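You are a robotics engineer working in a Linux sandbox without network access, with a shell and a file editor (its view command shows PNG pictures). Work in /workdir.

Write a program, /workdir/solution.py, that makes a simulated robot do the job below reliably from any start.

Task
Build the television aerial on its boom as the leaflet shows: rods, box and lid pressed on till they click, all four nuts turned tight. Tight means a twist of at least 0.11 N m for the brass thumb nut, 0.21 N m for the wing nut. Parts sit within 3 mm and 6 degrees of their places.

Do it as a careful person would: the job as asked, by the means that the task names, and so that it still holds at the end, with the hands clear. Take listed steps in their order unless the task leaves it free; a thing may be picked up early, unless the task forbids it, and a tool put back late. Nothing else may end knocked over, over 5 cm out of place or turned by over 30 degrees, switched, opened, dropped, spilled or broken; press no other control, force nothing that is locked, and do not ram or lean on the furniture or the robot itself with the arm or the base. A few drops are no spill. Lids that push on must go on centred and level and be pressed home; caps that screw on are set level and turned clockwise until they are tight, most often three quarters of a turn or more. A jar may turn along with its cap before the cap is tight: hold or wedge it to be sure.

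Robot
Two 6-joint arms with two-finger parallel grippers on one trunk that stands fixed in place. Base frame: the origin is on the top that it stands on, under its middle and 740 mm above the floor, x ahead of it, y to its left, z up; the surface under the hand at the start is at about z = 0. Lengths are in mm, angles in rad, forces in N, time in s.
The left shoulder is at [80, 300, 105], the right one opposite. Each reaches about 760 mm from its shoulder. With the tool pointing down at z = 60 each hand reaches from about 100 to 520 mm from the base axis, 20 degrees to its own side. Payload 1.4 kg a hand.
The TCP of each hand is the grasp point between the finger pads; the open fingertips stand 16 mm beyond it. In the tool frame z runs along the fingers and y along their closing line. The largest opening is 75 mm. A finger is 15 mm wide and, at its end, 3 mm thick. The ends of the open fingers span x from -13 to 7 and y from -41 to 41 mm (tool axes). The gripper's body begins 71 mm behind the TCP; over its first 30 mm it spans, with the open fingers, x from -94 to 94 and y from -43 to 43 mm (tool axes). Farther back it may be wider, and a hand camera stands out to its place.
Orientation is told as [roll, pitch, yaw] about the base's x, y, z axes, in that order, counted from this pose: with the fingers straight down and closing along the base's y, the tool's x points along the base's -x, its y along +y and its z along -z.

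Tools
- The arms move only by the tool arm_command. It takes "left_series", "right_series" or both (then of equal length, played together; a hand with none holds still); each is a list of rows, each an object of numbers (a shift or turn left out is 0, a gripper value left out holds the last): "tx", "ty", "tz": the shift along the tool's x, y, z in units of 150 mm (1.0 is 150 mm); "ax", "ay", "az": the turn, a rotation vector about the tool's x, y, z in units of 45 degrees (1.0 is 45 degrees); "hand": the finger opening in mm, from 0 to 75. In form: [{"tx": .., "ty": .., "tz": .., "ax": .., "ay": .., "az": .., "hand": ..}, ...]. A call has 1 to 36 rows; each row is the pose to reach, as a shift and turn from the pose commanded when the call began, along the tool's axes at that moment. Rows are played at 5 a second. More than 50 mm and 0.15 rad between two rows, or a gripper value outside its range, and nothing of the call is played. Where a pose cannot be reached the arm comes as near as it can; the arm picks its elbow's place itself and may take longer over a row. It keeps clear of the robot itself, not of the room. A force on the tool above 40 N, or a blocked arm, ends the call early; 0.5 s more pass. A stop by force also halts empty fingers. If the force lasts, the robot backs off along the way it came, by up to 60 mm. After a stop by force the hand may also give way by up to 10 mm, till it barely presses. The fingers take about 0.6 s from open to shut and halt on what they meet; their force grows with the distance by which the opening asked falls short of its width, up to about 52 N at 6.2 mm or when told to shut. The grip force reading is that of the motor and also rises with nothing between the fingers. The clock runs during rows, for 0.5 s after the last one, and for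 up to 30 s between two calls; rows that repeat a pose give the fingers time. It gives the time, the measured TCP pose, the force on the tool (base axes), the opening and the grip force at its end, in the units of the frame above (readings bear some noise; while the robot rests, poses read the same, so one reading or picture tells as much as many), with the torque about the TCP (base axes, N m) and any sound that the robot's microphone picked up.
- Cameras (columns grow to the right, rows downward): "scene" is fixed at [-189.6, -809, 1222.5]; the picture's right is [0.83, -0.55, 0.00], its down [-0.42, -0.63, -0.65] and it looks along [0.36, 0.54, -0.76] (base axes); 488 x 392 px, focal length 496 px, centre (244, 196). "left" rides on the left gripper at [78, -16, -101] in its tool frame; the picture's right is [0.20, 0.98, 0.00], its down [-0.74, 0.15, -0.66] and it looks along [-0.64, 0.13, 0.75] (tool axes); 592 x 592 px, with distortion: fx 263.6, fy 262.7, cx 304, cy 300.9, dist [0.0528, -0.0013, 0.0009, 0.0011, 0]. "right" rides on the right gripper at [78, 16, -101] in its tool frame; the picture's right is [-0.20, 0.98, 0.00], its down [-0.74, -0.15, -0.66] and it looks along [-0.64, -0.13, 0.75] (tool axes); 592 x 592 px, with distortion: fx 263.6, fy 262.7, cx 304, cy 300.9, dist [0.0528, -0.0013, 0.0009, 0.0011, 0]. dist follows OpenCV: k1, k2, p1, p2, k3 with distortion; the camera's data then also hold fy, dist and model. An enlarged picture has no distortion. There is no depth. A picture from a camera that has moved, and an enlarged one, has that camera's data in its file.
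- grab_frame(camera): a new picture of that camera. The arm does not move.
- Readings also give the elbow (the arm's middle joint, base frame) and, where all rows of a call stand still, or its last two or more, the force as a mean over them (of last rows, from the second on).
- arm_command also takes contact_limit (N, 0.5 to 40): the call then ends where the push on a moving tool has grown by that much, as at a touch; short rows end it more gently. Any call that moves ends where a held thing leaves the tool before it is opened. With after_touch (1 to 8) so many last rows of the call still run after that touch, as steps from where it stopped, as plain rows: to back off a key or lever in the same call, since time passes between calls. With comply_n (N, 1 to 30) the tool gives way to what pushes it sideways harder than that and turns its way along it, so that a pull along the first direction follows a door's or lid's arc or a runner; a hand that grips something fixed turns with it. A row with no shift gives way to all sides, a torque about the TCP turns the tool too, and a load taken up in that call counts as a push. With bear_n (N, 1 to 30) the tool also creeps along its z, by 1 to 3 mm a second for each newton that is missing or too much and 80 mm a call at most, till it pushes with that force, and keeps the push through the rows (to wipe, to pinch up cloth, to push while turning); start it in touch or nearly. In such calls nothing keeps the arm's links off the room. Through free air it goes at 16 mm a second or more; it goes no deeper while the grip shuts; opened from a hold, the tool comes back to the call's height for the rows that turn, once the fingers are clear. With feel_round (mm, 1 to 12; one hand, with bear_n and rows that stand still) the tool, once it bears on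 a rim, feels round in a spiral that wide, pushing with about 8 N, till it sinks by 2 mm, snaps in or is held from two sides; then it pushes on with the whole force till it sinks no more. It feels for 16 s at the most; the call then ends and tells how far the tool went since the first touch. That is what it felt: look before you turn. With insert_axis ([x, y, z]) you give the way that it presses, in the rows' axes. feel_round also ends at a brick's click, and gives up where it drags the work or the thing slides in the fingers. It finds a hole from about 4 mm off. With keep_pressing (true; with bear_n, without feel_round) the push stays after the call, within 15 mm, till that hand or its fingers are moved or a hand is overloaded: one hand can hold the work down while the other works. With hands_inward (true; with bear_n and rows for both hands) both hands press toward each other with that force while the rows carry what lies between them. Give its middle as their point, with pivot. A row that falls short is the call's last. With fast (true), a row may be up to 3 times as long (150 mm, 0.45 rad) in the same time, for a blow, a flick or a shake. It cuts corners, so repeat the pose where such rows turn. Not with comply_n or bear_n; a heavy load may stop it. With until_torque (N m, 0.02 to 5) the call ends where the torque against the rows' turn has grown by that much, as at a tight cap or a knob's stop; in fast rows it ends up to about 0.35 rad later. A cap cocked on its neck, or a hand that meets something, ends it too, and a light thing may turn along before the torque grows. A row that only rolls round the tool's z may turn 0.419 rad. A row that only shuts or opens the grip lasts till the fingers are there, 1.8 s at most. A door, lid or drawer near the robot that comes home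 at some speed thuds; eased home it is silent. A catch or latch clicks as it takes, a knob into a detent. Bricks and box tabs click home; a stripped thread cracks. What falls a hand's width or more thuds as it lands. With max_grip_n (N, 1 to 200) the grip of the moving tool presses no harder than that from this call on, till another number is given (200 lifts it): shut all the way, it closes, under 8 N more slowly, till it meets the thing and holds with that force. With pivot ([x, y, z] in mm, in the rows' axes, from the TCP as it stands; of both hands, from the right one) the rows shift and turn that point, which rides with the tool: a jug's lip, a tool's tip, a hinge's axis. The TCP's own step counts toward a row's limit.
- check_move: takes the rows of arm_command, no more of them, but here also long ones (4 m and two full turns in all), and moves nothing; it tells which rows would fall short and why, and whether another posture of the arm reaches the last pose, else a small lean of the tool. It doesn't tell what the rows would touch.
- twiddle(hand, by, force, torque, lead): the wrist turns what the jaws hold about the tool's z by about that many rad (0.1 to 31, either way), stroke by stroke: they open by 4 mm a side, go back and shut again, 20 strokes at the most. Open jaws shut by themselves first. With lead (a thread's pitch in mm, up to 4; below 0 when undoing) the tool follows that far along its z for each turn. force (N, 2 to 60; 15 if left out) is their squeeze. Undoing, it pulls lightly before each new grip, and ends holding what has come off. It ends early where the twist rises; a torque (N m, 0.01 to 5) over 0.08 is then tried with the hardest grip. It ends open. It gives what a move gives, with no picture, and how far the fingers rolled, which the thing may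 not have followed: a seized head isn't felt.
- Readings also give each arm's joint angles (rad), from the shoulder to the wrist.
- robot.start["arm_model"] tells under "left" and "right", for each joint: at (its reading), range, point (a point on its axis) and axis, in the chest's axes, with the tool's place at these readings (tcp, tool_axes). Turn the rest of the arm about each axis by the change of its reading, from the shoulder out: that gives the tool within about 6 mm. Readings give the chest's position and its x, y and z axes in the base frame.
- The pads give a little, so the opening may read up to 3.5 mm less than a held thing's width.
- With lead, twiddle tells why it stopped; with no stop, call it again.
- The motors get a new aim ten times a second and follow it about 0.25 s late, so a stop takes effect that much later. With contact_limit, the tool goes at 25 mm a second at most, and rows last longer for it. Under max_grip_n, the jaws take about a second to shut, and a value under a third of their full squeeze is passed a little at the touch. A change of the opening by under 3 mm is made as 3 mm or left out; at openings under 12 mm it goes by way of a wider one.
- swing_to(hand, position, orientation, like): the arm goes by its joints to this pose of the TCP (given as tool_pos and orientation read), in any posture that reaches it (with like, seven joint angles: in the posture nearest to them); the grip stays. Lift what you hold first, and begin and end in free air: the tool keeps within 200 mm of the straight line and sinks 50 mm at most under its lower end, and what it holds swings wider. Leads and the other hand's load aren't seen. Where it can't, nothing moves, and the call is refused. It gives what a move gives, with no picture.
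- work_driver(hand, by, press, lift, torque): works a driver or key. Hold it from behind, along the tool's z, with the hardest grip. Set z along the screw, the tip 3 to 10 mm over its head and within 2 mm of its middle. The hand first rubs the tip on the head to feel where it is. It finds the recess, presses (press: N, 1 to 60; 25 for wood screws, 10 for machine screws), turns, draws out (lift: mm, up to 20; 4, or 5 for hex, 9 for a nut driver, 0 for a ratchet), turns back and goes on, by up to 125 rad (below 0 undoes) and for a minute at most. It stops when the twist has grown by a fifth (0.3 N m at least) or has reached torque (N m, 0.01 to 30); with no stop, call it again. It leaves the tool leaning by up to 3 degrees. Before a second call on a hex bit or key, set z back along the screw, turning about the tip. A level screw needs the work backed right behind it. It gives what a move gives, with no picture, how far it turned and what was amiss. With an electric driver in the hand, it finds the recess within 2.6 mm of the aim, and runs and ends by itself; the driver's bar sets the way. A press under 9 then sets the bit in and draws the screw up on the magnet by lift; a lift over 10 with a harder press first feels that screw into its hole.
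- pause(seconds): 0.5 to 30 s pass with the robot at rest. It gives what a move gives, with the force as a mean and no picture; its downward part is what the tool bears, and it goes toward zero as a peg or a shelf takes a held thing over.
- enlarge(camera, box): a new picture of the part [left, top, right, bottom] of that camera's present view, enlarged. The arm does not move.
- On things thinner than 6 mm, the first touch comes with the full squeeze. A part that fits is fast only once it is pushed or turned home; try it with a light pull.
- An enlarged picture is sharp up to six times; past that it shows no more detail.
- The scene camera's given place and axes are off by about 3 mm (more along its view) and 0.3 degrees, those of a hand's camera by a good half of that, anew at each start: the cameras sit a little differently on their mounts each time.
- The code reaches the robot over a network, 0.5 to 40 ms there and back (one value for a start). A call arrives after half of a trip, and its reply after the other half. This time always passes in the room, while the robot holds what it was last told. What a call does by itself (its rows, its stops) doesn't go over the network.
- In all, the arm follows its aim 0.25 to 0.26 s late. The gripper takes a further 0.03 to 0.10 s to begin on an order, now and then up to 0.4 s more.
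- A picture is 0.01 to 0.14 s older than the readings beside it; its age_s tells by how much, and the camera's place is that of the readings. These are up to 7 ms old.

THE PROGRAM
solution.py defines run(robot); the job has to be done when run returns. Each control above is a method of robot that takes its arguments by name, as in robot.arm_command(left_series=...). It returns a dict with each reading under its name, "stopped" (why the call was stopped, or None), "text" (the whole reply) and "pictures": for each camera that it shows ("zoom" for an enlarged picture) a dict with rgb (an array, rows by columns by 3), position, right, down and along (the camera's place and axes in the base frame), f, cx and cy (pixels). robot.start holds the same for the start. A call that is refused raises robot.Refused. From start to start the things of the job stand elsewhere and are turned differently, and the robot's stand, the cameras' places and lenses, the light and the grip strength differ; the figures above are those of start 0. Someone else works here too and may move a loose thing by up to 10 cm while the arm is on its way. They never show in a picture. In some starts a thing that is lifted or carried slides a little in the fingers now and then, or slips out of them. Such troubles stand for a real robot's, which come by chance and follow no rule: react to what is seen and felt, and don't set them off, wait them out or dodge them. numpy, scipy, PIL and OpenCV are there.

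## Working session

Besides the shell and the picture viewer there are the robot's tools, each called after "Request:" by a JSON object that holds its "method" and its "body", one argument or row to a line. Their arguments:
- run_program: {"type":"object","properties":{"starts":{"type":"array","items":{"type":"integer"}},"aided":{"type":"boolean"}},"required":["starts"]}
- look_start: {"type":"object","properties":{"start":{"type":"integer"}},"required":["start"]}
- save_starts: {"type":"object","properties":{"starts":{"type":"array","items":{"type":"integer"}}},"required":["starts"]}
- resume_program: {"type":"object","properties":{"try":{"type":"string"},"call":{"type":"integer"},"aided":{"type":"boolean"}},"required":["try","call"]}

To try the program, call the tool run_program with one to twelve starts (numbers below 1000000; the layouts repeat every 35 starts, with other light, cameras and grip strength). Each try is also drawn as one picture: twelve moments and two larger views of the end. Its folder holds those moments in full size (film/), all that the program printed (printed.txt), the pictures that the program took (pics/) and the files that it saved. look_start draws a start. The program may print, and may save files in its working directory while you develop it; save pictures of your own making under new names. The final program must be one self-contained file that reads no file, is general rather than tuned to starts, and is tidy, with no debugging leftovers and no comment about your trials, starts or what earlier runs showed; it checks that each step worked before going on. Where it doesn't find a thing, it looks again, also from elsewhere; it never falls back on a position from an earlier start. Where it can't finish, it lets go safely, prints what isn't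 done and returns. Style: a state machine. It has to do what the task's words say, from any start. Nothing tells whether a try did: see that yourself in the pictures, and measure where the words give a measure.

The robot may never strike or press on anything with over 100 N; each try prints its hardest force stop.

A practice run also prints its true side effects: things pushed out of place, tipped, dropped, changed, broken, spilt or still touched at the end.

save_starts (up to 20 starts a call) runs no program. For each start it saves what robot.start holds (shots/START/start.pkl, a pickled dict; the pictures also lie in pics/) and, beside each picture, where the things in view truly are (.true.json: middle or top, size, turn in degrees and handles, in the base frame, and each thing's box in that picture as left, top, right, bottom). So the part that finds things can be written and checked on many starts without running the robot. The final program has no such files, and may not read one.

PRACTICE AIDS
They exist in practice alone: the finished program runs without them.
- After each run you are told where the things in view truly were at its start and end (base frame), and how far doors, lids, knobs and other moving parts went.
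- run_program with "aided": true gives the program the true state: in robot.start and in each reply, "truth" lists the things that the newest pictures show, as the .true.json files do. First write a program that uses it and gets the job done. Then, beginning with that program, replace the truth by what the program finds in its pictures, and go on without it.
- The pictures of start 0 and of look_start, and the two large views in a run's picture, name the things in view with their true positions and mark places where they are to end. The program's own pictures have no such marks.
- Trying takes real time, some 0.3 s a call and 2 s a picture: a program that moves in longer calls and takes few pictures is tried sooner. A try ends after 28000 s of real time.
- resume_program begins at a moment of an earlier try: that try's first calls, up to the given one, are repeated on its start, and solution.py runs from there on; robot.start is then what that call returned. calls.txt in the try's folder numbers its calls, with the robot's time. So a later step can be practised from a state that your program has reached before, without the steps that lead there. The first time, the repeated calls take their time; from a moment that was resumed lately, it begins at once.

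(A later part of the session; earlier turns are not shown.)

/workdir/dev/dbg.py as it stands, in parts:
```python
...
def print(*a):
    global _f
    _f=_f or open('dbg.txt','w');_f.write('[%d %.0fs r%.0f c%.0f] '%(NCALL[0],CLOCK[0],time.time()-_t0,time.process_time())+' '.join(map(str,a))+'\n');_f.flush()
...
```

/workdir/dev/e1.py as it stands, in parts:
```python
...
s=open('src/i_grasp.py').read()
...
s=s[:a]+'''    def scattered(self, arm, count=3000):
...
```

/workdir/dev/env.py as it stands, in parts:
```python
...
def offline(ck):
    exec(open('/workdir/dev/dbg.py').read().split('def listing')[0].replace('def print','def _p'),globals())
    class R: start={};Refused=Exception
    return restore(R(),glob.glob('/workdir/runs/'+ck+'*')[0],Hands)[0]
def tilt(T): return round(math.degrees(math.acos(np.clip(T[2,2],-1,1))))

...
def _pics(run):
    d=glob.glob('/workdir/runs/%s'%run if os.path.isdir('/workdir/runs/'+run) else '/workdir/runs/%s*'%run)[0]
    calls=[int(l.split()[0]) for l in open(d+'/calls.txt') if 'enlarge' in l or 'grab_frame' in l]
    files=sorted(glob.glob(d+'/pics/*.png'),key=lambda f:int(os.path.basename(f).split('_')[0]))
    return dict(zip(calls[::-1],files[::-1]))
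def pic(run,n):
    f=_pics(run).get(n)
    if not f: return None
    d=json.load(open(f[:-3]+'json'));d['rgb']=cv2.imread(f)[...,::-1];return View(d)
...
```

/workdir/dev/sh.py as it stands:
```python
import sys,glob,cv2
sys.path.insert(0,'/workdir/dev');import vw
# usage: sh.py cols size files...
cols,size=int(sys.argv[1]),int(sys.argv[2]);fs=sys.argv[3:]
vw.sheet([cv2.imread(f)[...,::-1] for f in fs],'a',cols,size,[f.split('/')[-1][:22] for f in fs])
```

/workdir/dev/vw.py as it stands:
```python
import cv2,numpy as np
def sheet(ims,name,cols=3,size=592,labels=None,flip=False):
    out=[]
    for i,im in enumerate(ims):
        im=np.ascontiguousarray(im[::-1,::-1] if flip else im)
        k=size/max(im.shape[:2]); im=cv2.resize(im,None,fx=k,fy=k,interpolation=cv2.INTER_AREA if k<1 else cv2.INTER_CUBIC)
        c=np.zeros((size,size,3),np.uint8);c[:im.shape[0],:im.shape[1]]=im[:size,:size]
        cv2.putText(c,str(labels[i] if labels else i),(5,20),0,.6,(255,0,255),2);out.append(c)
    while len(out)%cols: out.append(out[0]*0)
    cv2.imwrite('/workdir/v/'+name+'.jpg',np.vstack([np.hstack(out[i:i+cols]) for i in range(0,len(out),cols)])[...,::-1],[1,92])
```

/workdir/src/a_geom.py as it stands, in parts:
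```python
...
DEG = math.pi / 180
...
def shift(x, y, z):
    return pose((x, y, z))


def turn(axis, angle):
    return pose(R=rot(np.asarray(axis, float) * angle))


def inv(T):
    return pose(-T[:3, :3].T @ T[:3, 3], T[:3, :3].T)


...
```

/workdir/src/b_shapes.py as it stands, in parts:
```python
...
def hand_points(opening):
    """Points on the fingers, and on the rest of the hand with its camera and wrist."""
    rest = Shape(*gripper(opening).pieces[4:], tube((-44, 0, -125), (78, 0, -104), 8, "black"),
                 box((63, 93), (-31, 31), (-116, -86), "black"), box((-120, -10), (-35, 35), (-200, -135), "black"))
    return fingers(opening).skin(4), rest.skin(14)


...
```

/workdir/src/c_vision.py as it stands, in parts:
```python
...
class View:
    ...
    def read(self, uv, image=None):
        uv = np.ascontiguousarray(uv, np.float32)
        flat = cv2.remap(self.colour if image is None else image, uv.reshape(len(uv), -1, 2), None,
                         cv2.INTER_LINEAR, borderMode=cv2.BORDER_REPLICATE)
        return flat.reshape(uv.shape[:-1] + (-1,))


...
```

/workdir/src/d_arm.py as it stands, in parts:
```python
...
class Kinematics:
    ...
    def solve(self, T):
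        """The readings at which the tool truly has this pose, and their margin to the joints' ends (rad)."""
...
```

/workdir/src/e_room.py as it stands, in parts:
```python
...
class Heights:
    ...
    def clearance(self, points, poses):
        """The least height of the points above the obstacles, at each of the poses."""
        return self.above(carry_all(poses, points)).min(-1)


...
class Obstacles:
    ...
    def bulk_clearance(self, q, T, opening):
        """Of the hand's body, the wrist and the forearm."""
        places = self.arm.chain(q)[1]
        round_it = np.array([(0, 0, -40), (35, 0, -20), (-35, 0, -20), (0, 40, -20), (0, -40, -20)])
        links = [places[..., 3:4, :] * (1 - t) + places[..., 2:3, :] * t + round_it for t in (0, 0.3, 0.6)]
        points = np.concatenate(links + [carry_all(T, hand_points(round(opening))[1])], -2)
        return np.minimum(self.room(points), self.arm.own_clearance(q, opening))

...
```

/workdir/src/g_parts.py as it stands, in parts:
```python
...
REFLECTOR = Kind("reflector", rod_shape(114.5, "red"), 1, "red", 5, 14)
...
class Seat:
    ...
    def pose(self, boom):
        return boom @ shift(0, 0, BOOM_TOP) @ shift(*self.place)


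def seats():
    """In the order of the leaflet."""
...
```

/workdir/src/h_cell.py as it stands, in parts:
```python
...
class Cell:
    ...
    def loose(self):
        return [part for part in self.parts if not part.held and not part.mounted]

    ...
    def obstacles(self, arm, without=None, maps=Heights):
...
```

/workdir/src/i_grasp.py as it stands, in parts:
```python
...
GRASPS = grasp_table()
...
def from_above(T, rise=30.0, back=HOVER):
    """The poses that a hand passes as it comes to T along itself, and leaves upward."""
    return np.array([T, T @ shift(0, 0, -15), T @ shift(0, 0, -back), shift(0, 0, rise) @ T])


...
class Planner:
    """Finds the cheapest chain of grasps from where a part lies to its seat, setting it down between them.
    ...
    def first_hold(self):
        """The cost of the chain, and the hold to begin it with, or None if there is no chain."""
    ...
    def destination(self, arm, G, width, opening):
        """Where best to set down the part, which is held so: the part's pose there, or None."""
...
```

View /workdir/v/a.jpg

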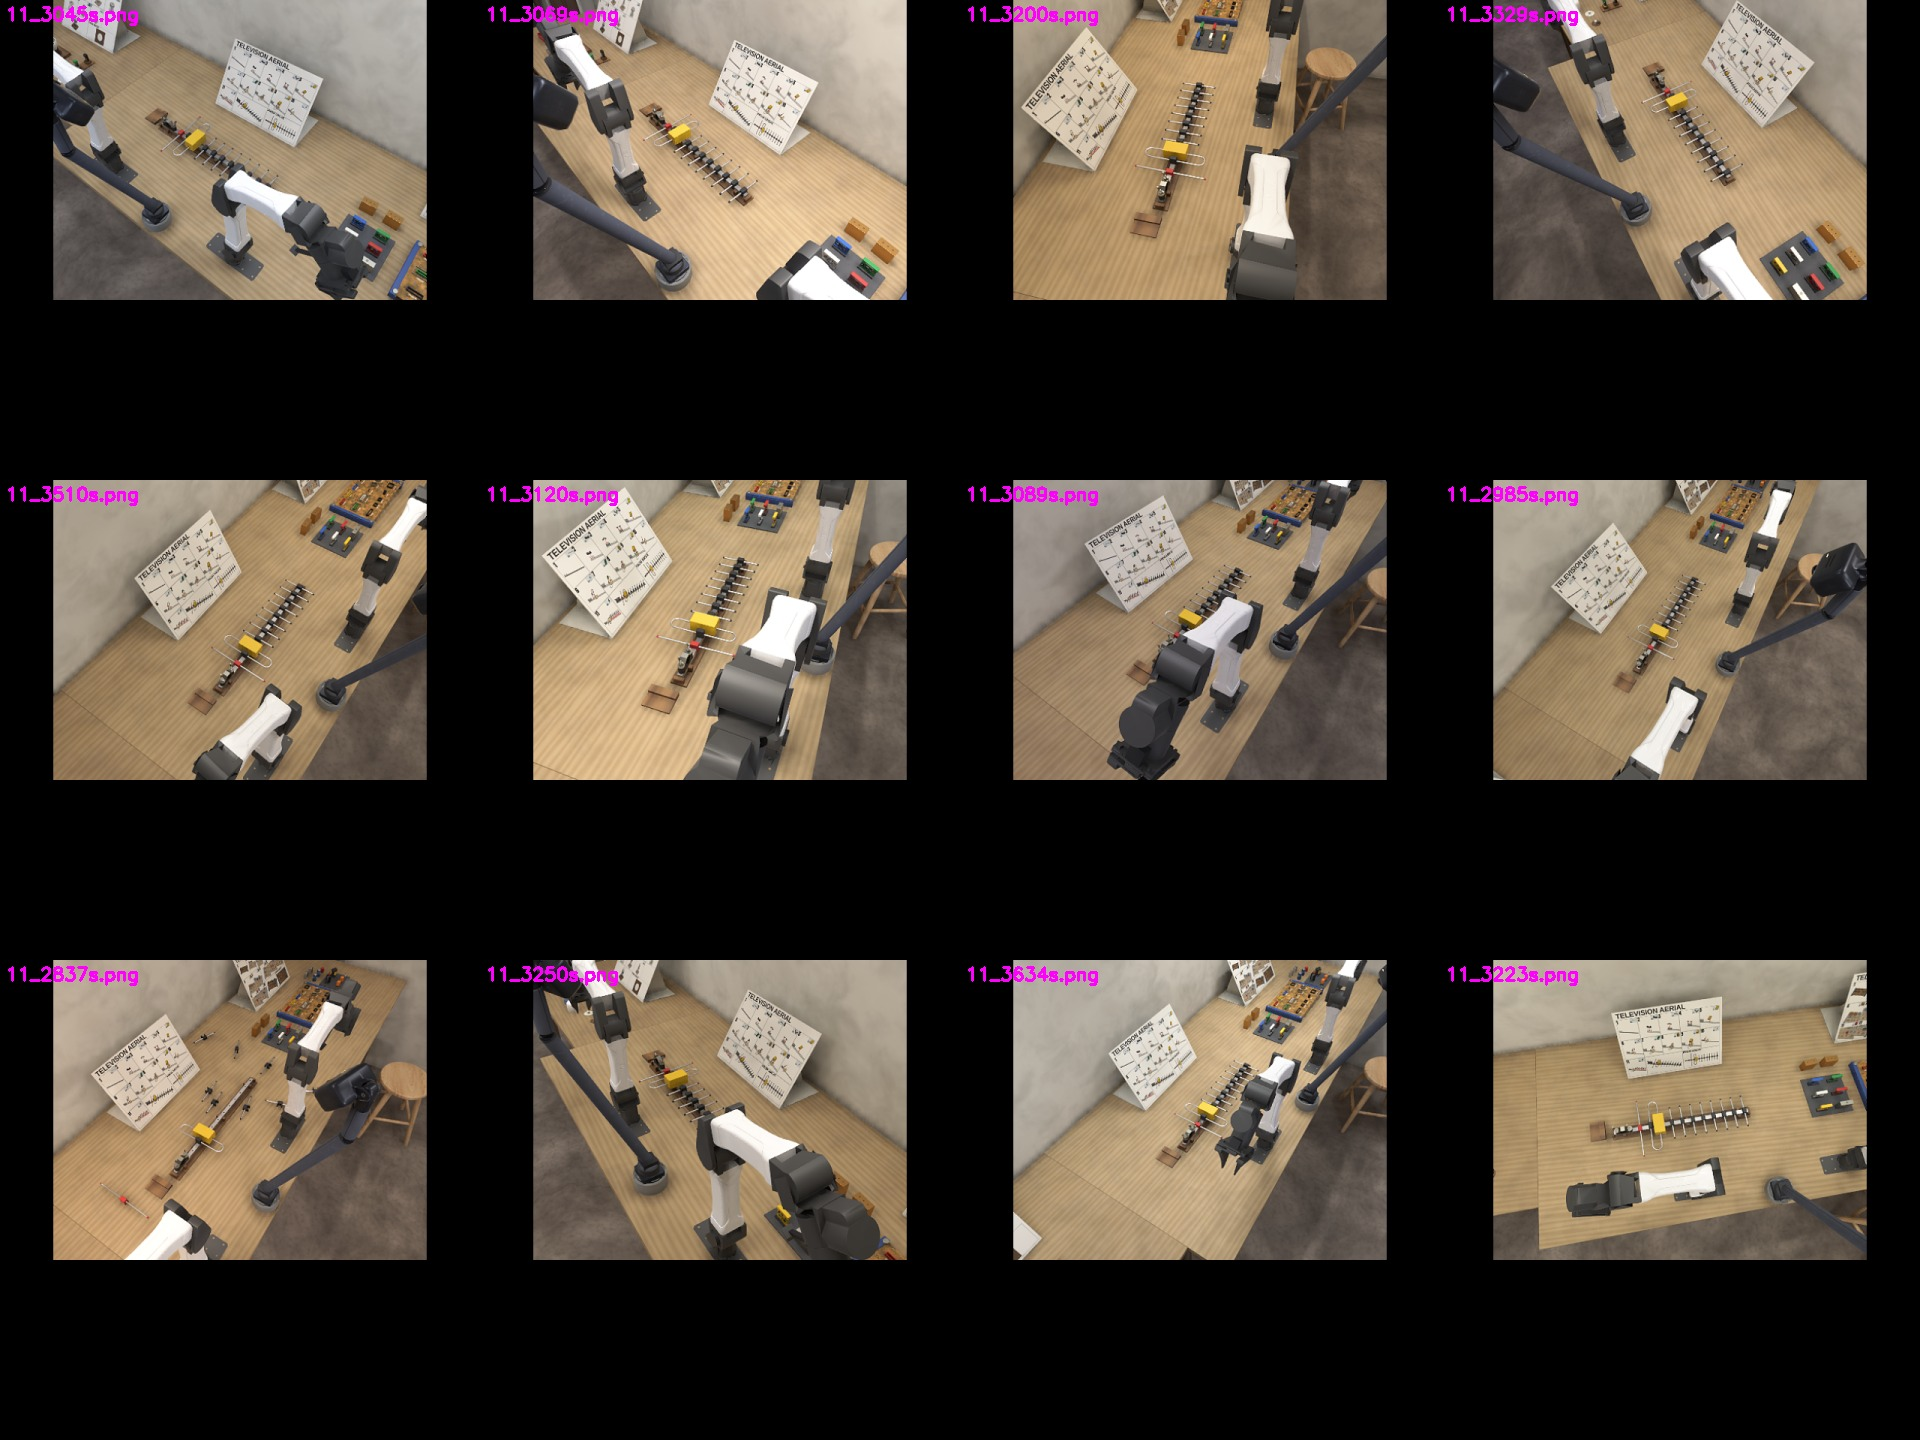

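```bash
cd /workdir; cat dev/dbg.py; sed -n 1,200p src/e_room.py | sed -n 60,160p
```

```text
# ---- dev harness
import pickle,time,os,sys,traceback
_f=None;_t0=time.time();NCALL=[0];CLOCK=[0];PICN=[0];TRUTH={}
_print=print
def print(*a):
    global _f
    _f=_f or open('dbg.txt','w');_f.write('[%d %.0fs r%.0f c%.0f] '%(NCALL[0],CLOCK[0],time.time()-_t0,time.process_time())+' '.join(map(str,a))+'\n');_f.flush()
np.set_printoptions(precision=2,suppress=True,linewidth=200)
class Spy:
    def __init__(s,robot): s.r=robot;s.start=robot.start;s.Refused=robot.Refused
    def __getattr__(s,n):
        f=getattr(s.r,n)
        def g(**k):
            NCALL[0]+=1
            r=f(**k);CLOCK[0]=r.get('clock',CLOCK[0])
            TRUTH['now']=r.get('truth') or TRUTH.get('now')
            extra={a:b for a,b in r.items() if a not in s.start and a not in('truth','pictures','text','stopped','taken') and not any(w in a for w in('mean','allow a turn','times; it','stops so far'))}
            if r.get('stopped') or extra: print('   !',n,r.get('stopped'),extra)
            return r
        return g
def mm(d): return np.r_[d[:3],d[3:]/DEG].round(2)
def snap(name,view,items,blockers=()):
    im=view.rgb.copy()
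    for j,(shape,T) in enumerate(items):
        line=outline(shape,T,view,blockers,260)
        if len(line.points)<2: continue
        uv,n,sc=trace(line,T,view);w=np.hypot(.25*sc,.7);off,cl=edge_offsets(view,uv,n,w)
        for u,g in zip(uv,cl*(np.abs(off)<1.2*w)): cv2.circle(im,(int(u[0]*16),int(u[1]*16)),20,((0,255,0),(0,255,255))[j%2] if g>.5 else (255,0,0),-1,cv2.LINE_AA,4)
    PICN[0]+=1;cv2.imwrite('d%04d_%03d_%s.jpg'%(NCALL[0],PICN[0],name.replace(' ','_')),im[...,::-1])
ARMF='mount friction droop slack motors q pose opening force aim aim_known hand errors'.split()
def save(cell,name,**extra):
    d=dict(n=NCALL[0],arms=[{k:getattr(a,k) for k in ARMF} for a in cell.arms],boom=cell.boom,leaflet=cell.leaflet,active=cell.arms.index(cell.active) if cell.active else None,
      parts=[dict(vars(p),kind=p.kind.name) for p in cell.parts],extra=extra,looks=cell.looks,failed=cell.failed_holds)
    pickle.dump(d,open('ck%04d_%s.pkl'%(NCALL[0],name.replace(' ','_')),'wb'))
    if not os.path.exists('start.pkl'): pickle.dump({k:v for k,v in cell.robot.start.items()},open('start.pkl','wb'))
def restore(robot,path,make):
    d=pickle.load(open(path,'rb'));now=robot.start;robot.start=pickle.load(open(os.path.dirname(path)+'/start.pkl','rb'));NCALL[0]=d['n']
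    cell=make(robot)
    for a,s in zip(cell.arms,d['arms']):
        a.__dict__.update(s)
        if int(path.split('/')[-2][:3])<=37: a.errors[6:9]-=a.foot_shift-a.errors[6:9]
    cell.looks=d.get('looks',[]);cell.failed_holds=d.get('failed',[]);cell.surveyed=True;cell.boom,cell.leaflet=d['boom'],d['leaflet'];cell.active=None if d['active'] is None else cell.arms[d['active']]
    K={k.name:k for k in KINDS+(UNKNOWN,)};cell.parts=[Part(**dict(p,kind=K[p['kind']])) for p in d['parts']]
    return cell,d['extra']
def listing(cell):
    for p in sorted(cell.parts,key=lambda p:p.kind.name): print('    ',p.kind.name,p.core.round(1),'tilt %.0f score %.2f'%(math.degrees(math.acos(np.clip(p.pose[2,2],-1,1))),p.score),'M'*p.mounted)
def _wrap(cls,name,after):
    f=getattr(cls,name)
    def g(self,*a,**k):
        r=f(self,*a,**k);after(self,r,*a,**k);return r
    setattr(cls,name,g)
_seek=seek;LAST=[]
def seek(*a,**k):
    r=_seek(*a,**k);LAST.append((a[0],r,a[2],a[4] if len(a)>4 else ()));del LAST[:-4];return r
HELD=[0,0]
def _ex(self,ok,view,starts,*a):
    own=min((inv(t@self.grasp.pose)@self.G for t in self.kind.twins),key=lambda M:norm(rotvec(M[:3,:3])))
    HELD[:]=[round(LAST[-1][1].score,2),mm(gap(np.eye(4),own)).round(1)]
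    if len(starts)>1 or not ok: print('  held',self.kind.name,ok,[round(l[1].score,2) for l in LAST[-len(starts):]],'G',HELD[1],'gap',self.arm.opening)
    if len(starts)>1 or not ok: snap('held_'+self.kind.name,view,[(self.kind.shape,self.part.pose)],[self.hand()])
_wrap(Load,'examine',_ex)
def _fg(self,ok,view,*a):
    print('  look',*HELD,'guide',round(LAST[-1][1].score,2),mm(gap(self.seat.pose(self.cell.boom),self.seat.pose(self.boom)))[:3].round(1),'off',mm(self.offset()).round(1),tr(self.cell,self.load.part))
    l=LAST[-1];snap('guide_'+self.load.kind.name,view,[(l[0],l[1].pose),(self.load.kind.shape,self.load.part.pose)],[self.load.hand()])
_wrap(Fitter,'find_boom',_fg)
_refind=refind
def refind(part,view,blockers,floor):
    r=_refind(part,view,blockers,floor);print('  refind',part.kind.name,round(r.score,2),'moved',mm(gap(part.pose,r.pose)),'vs rest',mm(gap(part.kind.settled(r.pose,floor),r.pose))[2:5]);snap('hover_'+part.kind.name,view,[(part.kind.shape,r.pose)],blockers);return r
def state(arm,*a):
    print(*a,'p',arm.pose[:3,3].round(1),'F',arm.force,'aim-m',((arm.aim-arm.motors)*1e3).round(),'gap',arm.opening)
def true(cell,part):
    c=part.core-[cell.boom[0,3]-330,0,0];ts=[t for t in TRUTH.get('now') or [] if t['name'].split()[-1]==part.kind.name.split()[-1] or part.kind.name in t['name']]
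    return {k:v for k,v in min(ts,key=lambda t:norm(np.subtract(t['centre'],c))).items() if k not in('name','box','size')} if ts else None
def tr(cell,part):
    t=true(cell,part);return '' if not t else 'T%s %d %d'%([int(x) for x in t['centre']],t['yaw'],t['tilt'])
_hf=Hold.follow
def _hold_follow(self,part,P):
    print('  hold.follow',mm(gap(part.pose,P)),'floor',carry(P,part.kind.shape.points)[:,2].min().round(1),'score',round(LAST[-1][1].score,2) if LAST else '');_hf(self,part,P)
Hold.follow=_hold_follow
_st=Arm.settle
def _settle(self,T,*a):
    b=mm(gap(T,self.pose));n=NCALL[0];_st(self,T,*a);print('  settled',b[:3],'->',mm(gap(T,self.pose)),'calls',NCALL[0]-n,'F',self.force)
Arm.settle=_settle
def quiet():
    global snap
    snap=lambda *a,**k:0
def _wind(self,r,turns,**k): print('  wind %.2f'%turns[-1],r,'z %.1f'%self.nut[2,3],'roll %.2f'%self.arm.roll(self.arm.q),'M',self.twist(),'F',self.arm.force)
_wrap(Winder,'wind',_wind)
def _regrip(self,r,*a): print('  regrip',a,round(LAST[-1][1].score,2),mm(gap(self.grasp.pose,self.G)),'z %.1f'%self.nut[2,3],'gap',self.arm.opening,true(self.cell,self.seat.part))
_wrap(Winder,'regrip',_regrip)
_tw=Winder.tighten
def _tighten(self):
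    T=[];f=self.twist;self.twist=lambda:(T.append(f()),T[-1])[1]
    r=_tw(self);del self.twist;print('  tighten %.2f'%r,T);return r
Winder.tighten=_tighten
def _press(self,r,T,c): state(self,'  pressed',r,self.clicks)
_wrap(Arm,'press',_press)

def _missed(self,r,across,axes=(1,1)): print('  MISS',np.round(across,1),axes)
_wrap(Search,'missed',_missed)
def _fas(self,r,arm,seat,T):
    print('  at_seat',None if r is None else mm(gap(np.eye(4),r)).round(1),[round(l[1].score,2) for l in LAST]);l=LAST[-1];snap('seat_'+seat.kind.name,l[2],[(seat.kind.shape,l[1].pose)],l[3])
_wrap(Hands,'find_at_seat',_fas)
def _fh(self,r): print('  chain',self.kind.name,self.part.core.round(),'tilt %d'%math.degrees(math.acos(np.clip(self.part.pose[2,2],-1,1))),'cost %.2f'%r[0],*((r[1].arm.side,'w',r[1].grasp.width,'z',r[1].tool[:3,2].round(2),'M'*r[1].grasp.mounts) if r[1] else ()))
_wrap(Planner,'first_hold',_fh)
def _pf(self,h,gain): print('  pull',self.beneath,h and (h.arm.side,h.tool[:3,3].round(),h.tool[:3,2].round(2),'way',h.way.round(),round(h.cost,2)))
_wrap(Pusher,'find',_pf)
def _de(self,P,*a): print('  dest',None if P is None else (P[:3,3].round().tolist(),round(math.degrees(math.acos(np.clip(P[2,2],-1,1))))))
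_wrap(Planner,'destination',_de)
_no=Cell.notice
def _notice(self,arm,view,without=None):
    before=list(self.parts);_no(self,arm,view,without)
    new=[p for p in self.parts if p not in before];gone=[p for p in before if p not in self.parts]
    if new or gone:
        if self.surveyed: print('  notice',*['+%s%s %.2f'%(p.kind.name,p.core.round().astype(int),p.score) for p in new],*['-%s%s'%(p.kind.name,p.core.round().astype(int)) for p in gone])
        snap('notice',view,[(p.kind.shape,p.pose) for p in new+gone])
Cell.notice=_notice
def _state(name):
    f=getattr(Job,name)
    def g(self):
        c=self.cell
        if name in('choose','fit','search','uncover','look_round','recover'):
            l=self.load;ix=lambda p:c.parts.index(p) if p in c.parts else None
            save(c,name+'_'+(self.part.kind.name if self.part else ''),state=name,seats=[(ix(s.part),s.fixed,s.done) for s in self.seats],seat=self.seats.index(self.seat) if self.seat else None,
                 part=ix(self.part),lost=self.part and (self.part.kind.name,self.part.pose),at_seat=self.at_seat,load=l and dict(G=l.G,grasp=GRASPS[l.kind].index(l.grasp),opening=l.opening,width=l.width,origin=l.origin))
        print('>',name,self.part.kind.name if self.part else '')
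        r=f(self)
        if name=='survey': listing(c)
        if name=='set_up': print('boom',c.boom[:3,3],'leaflet',c.leaflet[:3,3])
        if name=='calibrate': print('boom',c.boom[:3,3])
        if name in('tick_off','put_down'): print('  true',tr(c,self.part))
        return r
    g.__name__=name;setattr(Job,name,g)
if 'Job' in globals():
    for _n in 'set_up calibrate survey search uncover look_round choose approach push pick put_down put_back fit press release screw check_seat tick_off recover recover_load finish report'.split(): _state(_n)
def resume(robot):
    cell,e=restore(robot,CK,Hands);job=Job(robot);job.cell=cell;S=job.seats;K={k.name:k for k in KINDS+(UNKNOWN,)}
    if 'seats' not in e:
        for s in S[:sum(p.mounted for p in cell.parts)]: s.done=True
        return job,job.choose
    for s,(i,f,d) in zip(S,e['seats']): s.part,s.fixed,s.done=None if i is None else cell.parts[i],f,d
    job.seat=None if e['seat'] is None else S[e['seat']];job.at_seat=e['at_seat']
    job.part=cell.parts[e['part']] if e['part'] is not None else e['lost'] and Part(K[e['lost'][0]],e['lost'][1])
    if e['load']:
        l=e['load'];job.hold=Hold(cell.active,GRASPS[job.part.kind][l['grasp']],l['origin'],l['opening'],0);job.load=Load(cell,job.part,job.hold)
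        job.load.G,job.load.width,job.load.origin=l['G'],l['width'],l['origin'];job.planner=Planner(cell,job.part,job.seat);job.fitter=Fitter(cell,job.load,job.seat);job.fitter.can_reach()
    return job,getattr(job,e['state'])
_fr=Arm.feel_round
def _feel(self):
    t=CLOCK[0];an=self.anchor
    def anchor():
        b=self.pose;F=self.reply[self.side+'_contact_force'];an();print('  FELT %.0fs'%(CLOCK[0]-t),F,'anchor moved',mm(gap(b,self.pose))[:3],self.force,self.aim_known)
    self.anchor=anchor
    try: _fr(self)
    finally: del self.anchor
Arm.feel_round=_feel
def spoil(mmoff=2.0):
    best=Search.best;dice=np.random.default_rng(1)
    def first(self):
        if not hasattr(self,'n'):
            self.n=1;a=dice.uniform(0,6.28);o=mmoff*np.array([math.cos(a),math.sin(a)]);print('  SPOIL',o);return o
        return best(self)
    Search.best=first
    room = [slab((WALL, 700), (-1500, 1500), 900), slab(*NEIGHBOUR, 70),
            *[slab(xs, (y, 2 * y), top) for xs, top in (((-300, 190), 170), ((190, WALL), 300)) for y in (-730, 745)]]
    stand = [slab((x, 190), (-217, 217), (x + 14) * 265 / 142) for x in range(-4, 140, 10)]
    return ([carry(boom, points) for points in room] + [carry(leaflet, points) for points in stand]
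            + solids_of(BOOM, boom) + solids_of(STEP, boom))


class Obstacles:
    """What one arm has to keep clear of while the other is parked."""

    def __init__(self, arm, solids, maps=Heights):
        self.arm = arm
        x, y, _ = arm.base
        solids = solids + [circle((x, y, 150), Z, 48), circle((x, -y, 450), Z, 70),
                           slab((x - 70, x + 80), (-y, -y * 2.5), 550),
                           circle((0, 0, 300), Z, 58), slab((-300, 0), (-55, 55), 600),
                           *[slab((x - 40, x + 40), (foot - 102, foot + 102), 8) for foot in (y, -y)]]
        self.tight, self.loose = maps(solids, 1.5), maps(solids, 9)

    def room(self, P):
        """How far the points lie above the obstacles, at the least; 0 if one of them is close beside an obstacle."""
        return np.minimum(self.tight.above(P).min(-1), np.maximum(self.loose.above(P).min(-1), 0))

    def bulk_clearance(self, q, T, opening):
        """Of the hand's body, the wrist and the forearm."""
        places = self.arm.chain(q)[1]
        round_it = np.array([(0, 0, -40), (35, 0, -20), (-35, 0, -20), (0, 40, -20), (0, -40, -20)])
        links = [places[..., 3:4, :] * (1 - t) + places[..., 2:3, :] * t + round_it for t in (0, 0.3, 0.6)]
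        points = np.concatenate(links + [carry_all(T, hand_points(round(opening))[1])], -2)
        return np.minimum(self.room(points), self.arm.own_clearance(q, opening))

    def far_clearance(self, q, T, opening, load=None):
        """Of the whole hand, and of the points that it carries."""
        points = hand_points(round(opening))[0][::3]
        points = points if load is None else np.r_[points, load]
        return np.minimum(self.room(carry_all(T, points)), self.bulk_clearance(q, T, opening))

    def routes(self, start, goal):
        """Corner postures of the ways to try: raising the hand more and more, then by a detour."""
        def raised(q, lean):
            back = np.clip(q[1] + 0.45, 0, lean)
            unfold = (lean - back) * (q[2] > 2)
            return q + (0, -back, -unfold, min(unfold, max(1.45 - q[3], 0)), 0, 0)

        leans = sorted(itertools.product((0, 0.12, 0.3, 0.55), repeat=2), key=sum)
        for a, b in leans:
            yield [start, raised(start, a), raised(goal, b), goal]
        dice = np.random.default_rng(0)
        for k in range(150):
            a, b = leans[k % len(leans)]
            first, last = raised(start, a), raised(goal, b)
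            middle = np.r_[0.0, PARKED[1:]] if k % 3 else (first + last) / 2
            vias = [np.where(dice.random(6) < 0.5, q, middle + dice.normal(0, 0.002 * k, 6)) for q in (first, last)]
            yield [start, first, *np.clip(vias, self.arm.limits[0] + 0.05, self.arm.limits[1] - 0.05), last, goal]

    def best_route(self, ends, opening, load):
        """The corners of a way between two postures that is clear of everything, or None."""
        arm, best = self.arm, (10, None)
        needed = np.clip(self.far_clearance(ends, arm.pose_at(ends), opening, load) - 2, 0, 15)
        for corners in self.routes(*ends):
            path = joint_path(arm, corners, 10)
            gone = 10.0 * np.arange(len(path))
            wanted = np.minimum(np.minimum(needed[0] + 0.2 * gone, needed[1] + 0.2 * gone[::-1]), 15)
            clear = self.far_clearance(path, arm.pose_at(path), opening, load)
            short = (wanted - clear + 20 * (clear < 0))[1:].max(initial=0)
            best = min(best, (short, corners), key=lambda item: item[0])
            if short <= 0:
                break
        return best[1]

    def way_to(self, goal, opening, load=None):
        """Postures that lead to the goal.  Out of a tight spot, they first go back to where the arm has just been."""
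        arm = self.arm
        been = [q for q in arm.trail if 10 < apart(arm.pose_at(q), arm.pose)[0] < 90 and np.abs(q - arm.q).max() < 0.6
                and self.far_clearance(q, arm.pose_at(q), opening, load) > 5]
        for start in [arm.q] + been[:1]:
            corners = self.best_route(np.array([start, goal]), opening, load)
            if corners:
                return joint_path(arm, [arm.q] + corners, 36)
        raise NoWay("there is no clear way")


def joint_path(kinematics, corners, step_mm):
    """Postures between the corners, so close that no point of the hand moves much more than a step."""
    path = []
    for a, b in zip(corners, corners[1:]):
        T = kinematics.chain(np.linspace(a, b, 5))[0]
        moves = np.array([apart(A, B) for A, B in zip(T, T[1:])]).max(0) * 4
        path += list(np.linspace(a, b, 1 + math.ceil(max(moves[0], 330 * moves[1]) / step_mm))[1:])
    return np.array(path or [corners[-1]])


def tool_axes(heading, lean=0.0, roll=0.0, side_lean=0.0):
    """The tool pointing down, rolled about itself, then leaned outward along the heading."""
    return rot(Z * heading) @ rot(-Y * lean) @ rot(X * side_lean) @ rot(Z * roll) @ DOWN
```

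```bash
cd /workdir; export OMP_NUM_THREADS=1 OPENBLAS_NUM_THREADS=1; cat > dev/t101.py <<'E'
exec(open('/workdir/dev/env.py').read())
P=_pics('058_start162')
for n in sorted(P):
    if n>1180 and (n<1300 or n>1690):
        v=pic('058_start162',n)
        print(n,os.path.basename(P[n]),v.pose[:3,3].round(),v.pose[:3,2].round(2))
E
python dev/t101.py | head -70; sed -n 1,30p runs/058_start162/pics/997_zoom.json | tr -d '\n ' | cut -c1-600
```

```text
1186 1253_zoom.png [556. 211.  76.] [ 0.81 -0.59 -0.06]
1189 1256_zoom.png [220. 155.  76.] [-0.39 -0.92 -0.08]
1190 1257_left.png [220. 155.  76.] [-0.39 -0.92 -0.08]
1199 1266_right.png [122. -31. 206.] [ 0.41  0.46 -0.79]
1201 1268_zoom.png [128. -28. 166.] [ 0.43  0.44 -0.79]
1213 1280_zoom.png [125. -29. 181.] [ 0.41  0.45 -0.8 ]
1216 1283_zoom.png [259. -78. 223.] [ 0.6  -0.16 -0.79]
1217 1284_right.png [259. -78. 223.] [ 0.6  -0.16 -0.79]
1219 1286_zoom.png [259. -77. 194.] [ 0.6  -0.14 -0.79]
1224 1291_zoom.png [260. -78. 192.] [ 0.6  -0.14 -0.79]
1227 1294_zoom.png [260. -78. 192.] [ 0.6  -0.14 -0.79]
1230 1297_zoom.png [260. -78. 193.] [ 0.6  -0.14 -0.79]
1232 1299_zoom.png [261. -76. 187.] [ 0.59 -0.15 -0.8 ]
1234 1301_zoom.png [259. -77. 186.] [ 0.6  -0.14 -0.79]
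1240 1307_zoom.png [259. -76. 226.] [ 0.6  -0.15 -0.78]
1245 1312_left.png [337. 333.  72.] [ 0.96 -0.28  0.  ]
1247 1314_zoom.png [366. 321.  43.] [ 0.96 -0.27 -0.01]
1254 1321_zoom.png [374. 317.  61.] [ 0.96 -0.28 -0.01]
1257 1325_zoom.png [436. 299. 190.] [-0.11 -0.03 -0.99]
1258 1326_left.png [436. 299. 190.] [-0.11 -0.03 -0.99]
1264 1332_left.png [294. 256. 151.] [ 0.88  0.13 -0.46]
1266 1334_zoom.png [309. 256. 111.] [ 0.88  0.14 -0.46]
1270 1338_zoom.png [312. 254. 125.] [ 0.88  0.15 -0.46]
1273 1341_zoom.png [318. 260. 137.] [ 0.83  0.12 -0.54]
1274 1342_left.png [318. 260. 137.] [ 0.83  0.12 -0.54]
1280 1348_left.png [293. 258. 151.] [ 0.88  0.14 -0.45]
1282 1350_zoom.png [305. 258. 110.] [ 0.88  0.13 -0.46]
1286 1354_zoom.png [310. 256. 126.] [ 0.88  0.14 -0.46]
1289 1357_zoom.png [312. 259. 130.] [ 0.87  0.12 -0.48]
1290 1358_left.png [312. 259. 130.] [ 0.87  0.12 -0.48]
1296 1364_left.png [293. 257. 150.] [ 0.88  0.13 -0.46]
1298 1366_zoom.png [306. 260. 112.] [ 0.88  0.12 -0.46]
1692 1763_zoom.png [313. 261. 132.] [ 0.87  0.12 -0.47]
1693 1764_left.png [313. 261. 132.] [ 0.87  0.12 -0.47]
1699 1770_left.png [292. 258. 150.] [ 0.88  0.13 -0.45]
1701 1772_zoom.png [306. 260. 111.] [ 0.88  0.12 -0.47]
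1709 1780_zoom.png [309. 258. 126.] [ 0.88  0.13 -0.45]
1712 1783_zoom.png [312. 258. 130.] [ 0.87  0.12 -0.48]
1713 1784_left.png [312. 258. 130.] [ 0.87  0.12 -0.48]
{"position":[420.5,-148.6,175.1],"right":[-0.6465,-0.7619,0.0373],"down":[-0.5477,0.4976,0.6726],"along":[-0.531,0.4145,-0.7391],"f":1591.3,"cx":296.1,"cy":463.9,"age_s":0.028}
```

Request:
{"method": "save_starts", "body": {
  "starts": [162]
}}

```text
shots/162: start.pkl, pics/000_scene.true.json, pics/000_right.true.json, pics/000_left.true.json
```

```bash
cd /workdir; export OMP_NUM_THREADS=1 OPENBLAS_NUM_THREADS=1; cat > dev/t101.py <<'E'
exec(open('/workdir/dev/env.py').read())
import sys
def load(ck):
    cell=offline(ck)
    return cell
for ck in ('047_start22/ck1227','052_start57/ck1400'):
    cell=load(ck);print('boom',cell.boom[:3,3])
    S=seats();seat=next(s for s in S if s.kind is REFLECTOR)
    part=next(p for p in cell.loose() if p.kind is REFLECTOR)
    print('seat',seat.pose(cell.boom)[:3,3],'entry',seat.entry,'part',part.core,tilt(part.pose))
    for yaw in (0,30,60,89,120,150):
        part.pose=shift(422,275,0)@turn(Z,yaw*DEG)@REFLECTOR.rests[0]
        pl=Planner(cell,part,seat)
        if yaw==0: print('last',[(c//len(pl.grasps),c%len(pl.grasps),round(v,2)) for c,v in enumerate(pl.last) if v<np.inf])
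        cost,h=pl.first_hold()
        G=inv(part.pose)@h.tool
        P=pl.destination(h.arm,G,h.grasp.width,h.opening)
        print(yaw,'cost %.2f'%cost,h.arm.side,GRASPS[REFLECTOR].index(h.grasp),h.grasp.mounts,h.tool[:3,2].round(2),'dest',P[:3,3].round(),round(math.degrees(math.atan2(P[1,0],P[0,0]))),tilt(P))
E
python dev/t101.py; python dev/sh.py 3 500 runs/058_start162/pics/{1326_left,1332_left,1334_zoom,1338_zoom,1342_left,1784_left}.png
```

```text
boom [ 331.67 -175.44    0.  ]
seat [331.93  -5.44  31.  ] entry 11 part [512.15 280.     6.04] 90
last [(0, 6, np.float64(0.66))]
0 cost 2.57 left 3 True [ 0.  0. -1.] dest [430. 270.  11.] 90 0
30 cost 2.57 left 3 True [ 0.  0. -1.] dest [430. 270.  11.] 90 0
60 cost 1.16 left 6 True [ 0.25  0.43 -0.87] dest [430. 270.  11.] 90 0
89 cost 1.16 left 6 True [-0.01 -0.5  -0.87] dest [430. 270.  11.] 90 0
120 cost 1.16 left 6 True [ 0.25 -0.43 -0.87] dest [430. 270.  11.] 90 0
150 cost 2.57 left 3 True [ 0.  0. -1.] dest [430. 270.  11.] 90 0
boom [ 331.34 -175.17    0.  ]
seat [331.48  -5.17  31.  ] entry 11 part [512.6  280.38   7.74] 90
last [(0, 0, np.float64(0.0)), (0, 6, np.float64(0.67)), (1, 0, np.float64(0.0))]
0 cost 0.50 left 0 True [ 0.5   0.   -0.87] dest [430. 270.  11.] 0 0
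30 cost 0.50 left 0 True [ 0.43  0.25 -0.87] dest [430. 270.  11.] 0 0
60 cost 0.50 left 0 True [ 0.25  0.43 -0.87] dest [430. 270.  11.] 0 0
89 cost 0.50 left 0 True [ 0.01  0.5  -0.87] dest [430. 270.  11.] 0 0
120 cost 0.50 left 0 True [ 0.25 -0.43 -0.87] dest [430. 270.  11.] 180 0
150 cost 0.50 left 0 True [ 0.43 -0.25 -0.87] dest [430. 270.  11.] 180 0
```

View /workdir/v/a.jpg

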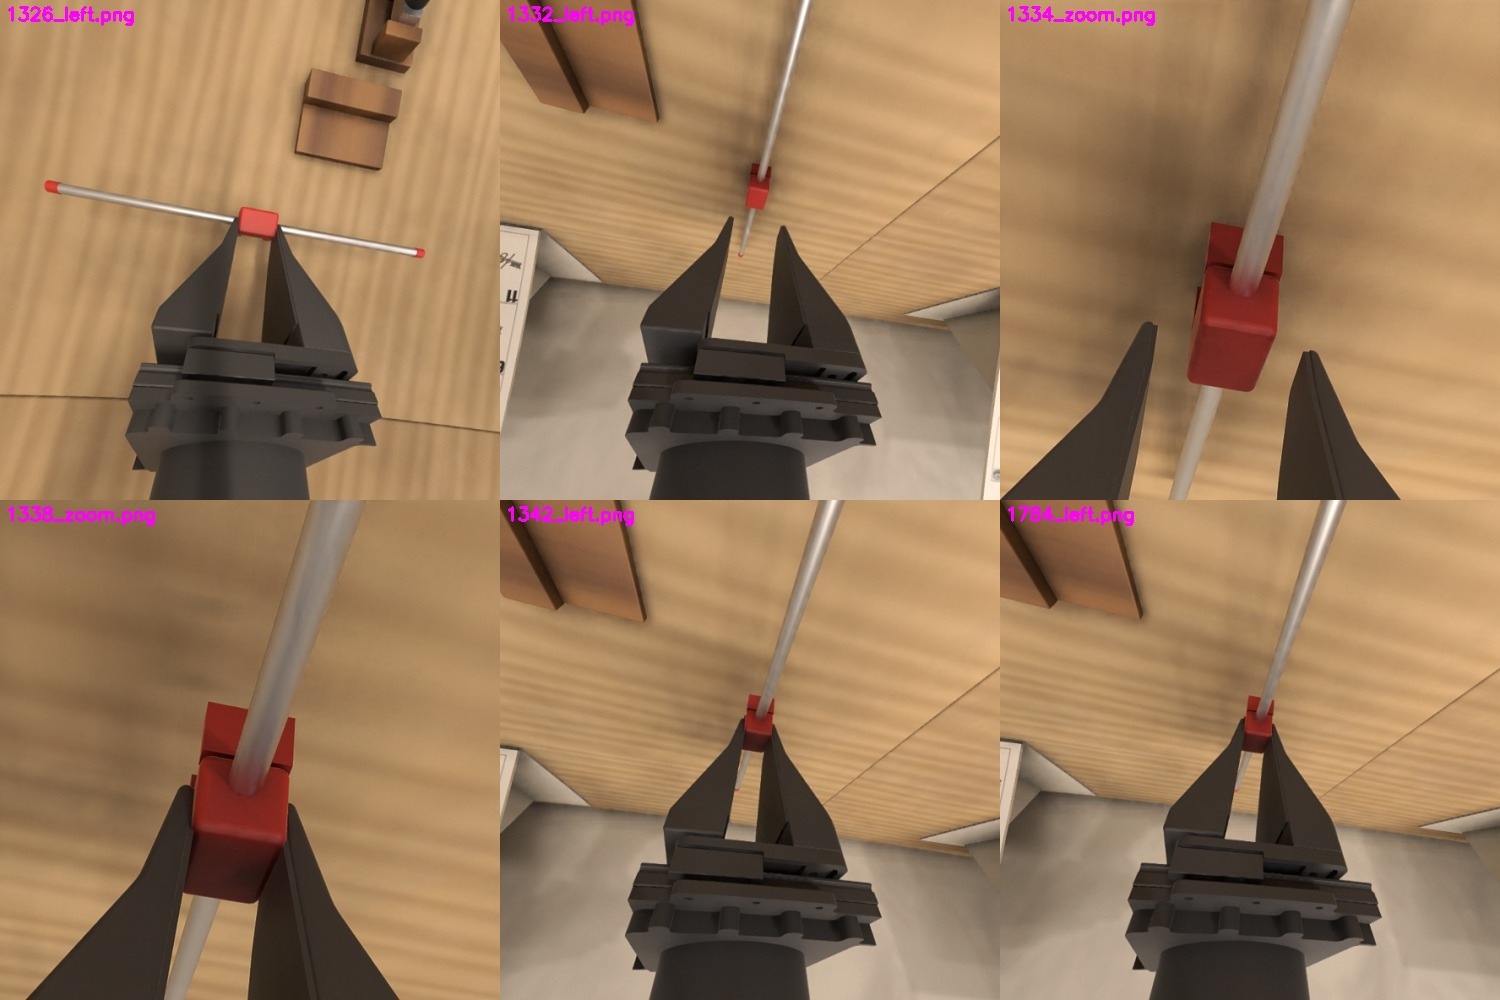

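```bash
cd /workdir; export OMP_NUM_THREADS=1 OPENBLAS_NUM_THREADS=1; cat > dev/t102.py <<'E'
exec(open('/workdir/dev/env.py').read())
for ck in ('047_start22/ck1227','052_start57/ck1400'):
    cell=offline(ck);print('boom',cell.boom[:3,3])
    S=seats();seat=next(s for s in S if s.kind is REFLECTOR)
    part=next(p for p in cell.loose() if p.kind is REFLECTOR)
    for p in cell.parts:
        if p.mounted: print('  ',p.kind.name,(inv(cell.boom)@p.pose)[:3,3].round(),round(math.degrees(math.atan2(p.pose[1,0],p.pose[0,0]))))
    for arm in cell.arms:
        around=cell.obstacles(arm,part)
        for i in range(7):
            for t,twin in enumerate(REFLECTOR.twins):
                T=seat.pose(cell.boom)@twin@GRASPS[REFLECTOR][i].pose
                poses=from_above(T[None],seat.entry+8,20)
                q,m=arm.solve(poses)
                if m.min()<0: continue
                print(arm.side,i,t,T[:3,2].round(2),'margin %.2f'%m.min(),'tips',[around.tight.clearance(hand_points(o)[0],poses).min(0).round(1).item() for o in (30,26,22,18)],'bulk',around.bulk_clearance(q,poses,30).min(0).round(1))
E
python dev/t102.py; sed -n '/^def seats/,/^$/p' src/g_parts.py; grep -n "def hand_points" -A22 src/*.py; sed -n 1,58p src/e_room.py
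```

```text
boom [ 331.67 -175.44    0.  ]
   lid [ 0. 91. 34.] 0
   dipole [ -0. 126.  31.] 0
   board [ 0. 91. 45.] 0
   box base [ 0. 91. 31.] 0
   thumb nut [22. 91. 47.] 0
   clamp block [  0. 236.  31.] 0
   strap [  0. 236.  53.] 0
   thumb nut [-22.  91.  47.] -5
   wing nut [  1. 262.  57.] 132
   wing nut [  1. 210.  57.] 117
left 0 0 [ 0.5  -0.   -0.87] margin 0.75 tips [-1.1, 2.8, 2.8, 2.8] bulk [31.]
left 1 0 [ 0.34 -0.   -0.94] margin 0.59 tips [-5.3, 0.1, 3.5, 3.5] bulk [24.4]
left 2 0 [ 0.17 -0.   -0.98] margin 0.42 tips [-7.6, -0.1, 3.7, 4.3] bulk [21.3]
left 3 0 [ 0.  0. -1.] margin 0.24 tips [-9.3, -1.6, 2.2, 5.2] bulk [22.]
left 4 0 [-0.17  0.   -0.98] margin 0.02 tips [-9.9, -6.1, -2.3, 1.4] bulk [20.8]
left 6 1 [ 0.5  -0.   -0.87] margin 0.03 tips [3.0, 3.0, 3.0, 3.0] bulk [13.7]
right 0 0 [ 0.5  -0.   -0.87] margin 0.73 tips [-1.1, 2.8, 2.8, 2.8] bulk [31.]
right 1 0 [ 0.34 -0.   -0.94] margin 0.55 tips [-5.3, 0.1, 3.5, 3.5] bulk [24.4]
right 2 0 [ 0.17 -0.   -0.98] margin 0.37 tips [-7.6, -0.1, 3.7, 4.3] bulk [21.3]
right 3 0 [ 0.  0. -1.] margin 0.18 tips [-9.3, -1.6, 2.2, 5.2] bulk [22.]
boom [ 331.34 -175.17    0.  ]
   lid [ 0. 91. 34.] 0
   dipole [  0. 126.  31.] 0
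   board [ 0. 91. 45.] 0
   box base [ 0. 91. 31.] 0
   thumb nut [22. 91. 47.] 0
   clamp block [  0. 236.  31.] 0
   strap [  0. 236.  53.] 0
   thumb nut [-22.  91.  47.] -2
   wing nut [ -0. 262.  57.] -48
   wing nut [  1. 211.  57.] 122
left 0 0 [ 0.5  -0.   -0.87] margin 0.76 tips [2.8, 2.8, 2.8, 2.8] bulk [31.]
left 1 0 [ 0.34 -0.   -0.94] margin 0.59 tips [-2.3, 3.5, 3.5, 3.5] bulk [24.4]
left 2 0 [ 0.17 -0.   -0.98] margin 0.43 tips [-3.8, 3.5, 4.3, 4.3] bulk [21.3]
left 3 0 [ 0.  0. -1.] margin 0.24 tips [-5.4, -1.6, 2.2, 5.2] bulk [22.]
left 4 0 [-0.17  0.   -0.98] margin 0.02 tips [-6.7, -2.9, 1.4, 4.4] bulk [20.8]
left 6 1 [ 0.5  -0.   -0.87] margin 0.03 tips [3.0, 3.0, 3.0, 3.0] bulk [13.7]
right 0 0 [ 0.5  -0.   -0.87] margin 0.73 tips [2.8, 2.8, 2.8, 2.8] bulk [31.]
right 1 0 [ 0.34 -0.   -0.94] margin 0.55 tips [-2.3, 3.5, 3.5, 3.5] bulk [24.4]
right 2 0 [ 0.17 -0.   -0.98] margin 0.37 tips [-3.8, 3.5, 4.3, 4.3] bulk [21.3]
right 3 0 [ 0.  0. -1.] margin 0.18 tips [-5.4, -1.6, 2.2, 5.2] bulk [22.]
def seats():
    """In the order of the leaflet."""
    clamp = np.mean(STUDS)
    return [Seat(BLOCK, (0, clamp, 0), "rests", 44),
            Seat(STRAP, (0, clamp, 22), "rests", 22),
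            *[Seat(WING_NUT, (0, y, 26), "screws", 18, 6) for y in STUDS],
            Seat(BASE, (0, BOX_HOLE, 0), "clicks", 11, 1),
            Seat(DIPOLE, (0, BOX_HOLE + 35.4, 0.4), "rests", 18, key=(0, -35.4, 8.6)),
            Seat(BOARD, (0, BOX_HOLE, 13.8), "rests", 13.2),
            *[Seat(THUMB_NUT, (x, BOX_HOLE, 15.9), "screws", 11.1, 5.3) for x in TERMINALS],
            Seat(LID, (0, BOX_HOLE, 3), "clicks", 6, 1),
            Seat(REFLECTOR, (0, REFLECTOR_HOLE, 0), "clicks", 11, 1),
            *[Seat(ROD, (0, y, 0), "clicks", 11, 1) for y in ROD_HOLES]]

src/b_shapes.py:44:def hand_points(opening):
src/b_shapes.py-45-    """Points on the fingers, and on the rest of the hand with its camera and wrist."""
src/b_shapes.py-46-    rest = Shape(*gripper(opening).pieces[4:], tube((-44, 0, -125), (78, 0, -104), 8, "black"),
src/b_shapes.py-47-                 box((63, 93), (-31, 31), (-116, -86), "black"), box((-120, -10), (-35, 35), (-200, -135), "black"))
src/b_shapes.py-48-    return fingers(opening).skin(4), rest.skin(14)
src/b_shapes.py-49-
src/b_shapes.py-50-
src/b_shapes.py-51-# ---------------------------------------------------------------------------
src/b_shapes.py-52-# The boom and the parts.  The boom's frame lies on the table under its middle, with y toward the
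src/b_shapes.py-53-# clamp studs; each part's frame has the same axes once the part is in its place.
src/b_shapes.py-54-# ---------------------------------------------------------------------------
src/b_shapes.py-55-
src/b_shapes.py-56-BOOM_TOP, STUD_TOP = 31.0, 75.0
src/b_shapes.py-57-STUDS = (262.0, 210.0)
src/b_shapes.py-58-REFLECTOR_HOLE, BOX_HOLE = 170.0, 91.0
src/b_shapes.py-59-ROD_HOLES = tuple(39.0 - 43.0 * k for k in range(8))
src/b_shapes.py-60-TERMINALS = (22.0, -22.0)
src/b_shapes.py-61-GLEAM = 1.5                                  # radius of the part of a bright tube that stands out against the wood
src/b_shapes.py-62-
src/b_shapes.py-63-
src/b_shapes.py-64-def boom_items(slender=0.5):
src/b_shapes.py-65-    """The boom in its cradle; the long edges, which tell nothing along the boom, count for less."""
src/b_shapes.py-66-    items = [weighted(slender, box((-7.5, 7.5), (-278.2, 278.2), (16, BOOM_TOP), "metal")),
# ---------------------------------------------------------------------------
# Obstacles, as maps of heights, and ways between them
# ---------------------------------------------------------------------------

WORK_AREA = ((-265, 435), (-535, 580))       # the table's free part, in the boom's frame
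NEIGHBOUR = ((-80, 215), (-1500, -538))      # where other people's kit lies next to it
WALL = 452                                   # how far behind the boom it stands
PARKED = np.array([-1.55, -0.1, 1.35, 1.2, math.pi / 2, 0.0])
LOOKOUT = np.array([0.0, -0.4, 1.6, 1.48, math.pi / 2, 0.0])


class Heights:
    """The height of the obstacles over each square millimetre, with each widened by a margin."""
    CORNER, SIZE = np.array([-300, -1200]), (1300, 2400)

    def __init__(self, solids, margin):
        self.cells = np.zeros(self.SIZE, np.int16)
        for points in sorted(solids, key=lambda p: p[:, 2].max()):
            rim = cv2.convexHull(np.rint((points[:, :2] - self.CORNER)[:, ::-1] * 8).astype(np.int32))
            top = math.ceil(points[:, 2].max() - 0.3)
            cv2.fillConvexPoly(self.cells, rim, top, shift=3)
            cv2.polylines(self.cells, [rim], True, top, round(2 * margin), shift=3)

    def above(self, P):
        """How far each point lies above the obstacles."""
        i, j = ((P[..., k] + (0.5 - self.CORNER[k])).astype(int) for k in (0, 1))
        return P[..., 2] - self.cells.take(i * self.SIZE[1] + j, mode="clip")

    def clearance(self, points, poses):
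        """The least height of the points above the obstacles, at each of the poses."""
        return self.above(carry_all(poses, points)).min(-1)


class Hollows(Heights):
    """The same, but with room under what hangs free above the table."""
    CEILING = 1000

    def __init__(self, solids, margin):
        super().__init__([points for points in solids if not 25 < points[:, 2].min() < 60], margin)
        roofs = [points for points in solids if 25 < points[:, 2].min() < 60]
        self.tops, self.bottoms = Heights(roofs, margin), Heights([self.mirrored(points) for points in roofs], margin)

    def mirrored(self, P):
        return P * (1, 1, -1) + self.CEILING * Z

    def above(self, P):
        return np.minimum(super().above(P), np.maximum(self.tops.above(P), self.bottoms.above(self.mirrored(P)) - 3))


def solids_of(shape, T):
    return [carry(T, piece.points) for piece in shape.pieces]


def slab(xs, ys, top):
    return np.array([(x, y, top) for x in xs for y in ys], float)


def furniture(boom, leaflet):
```

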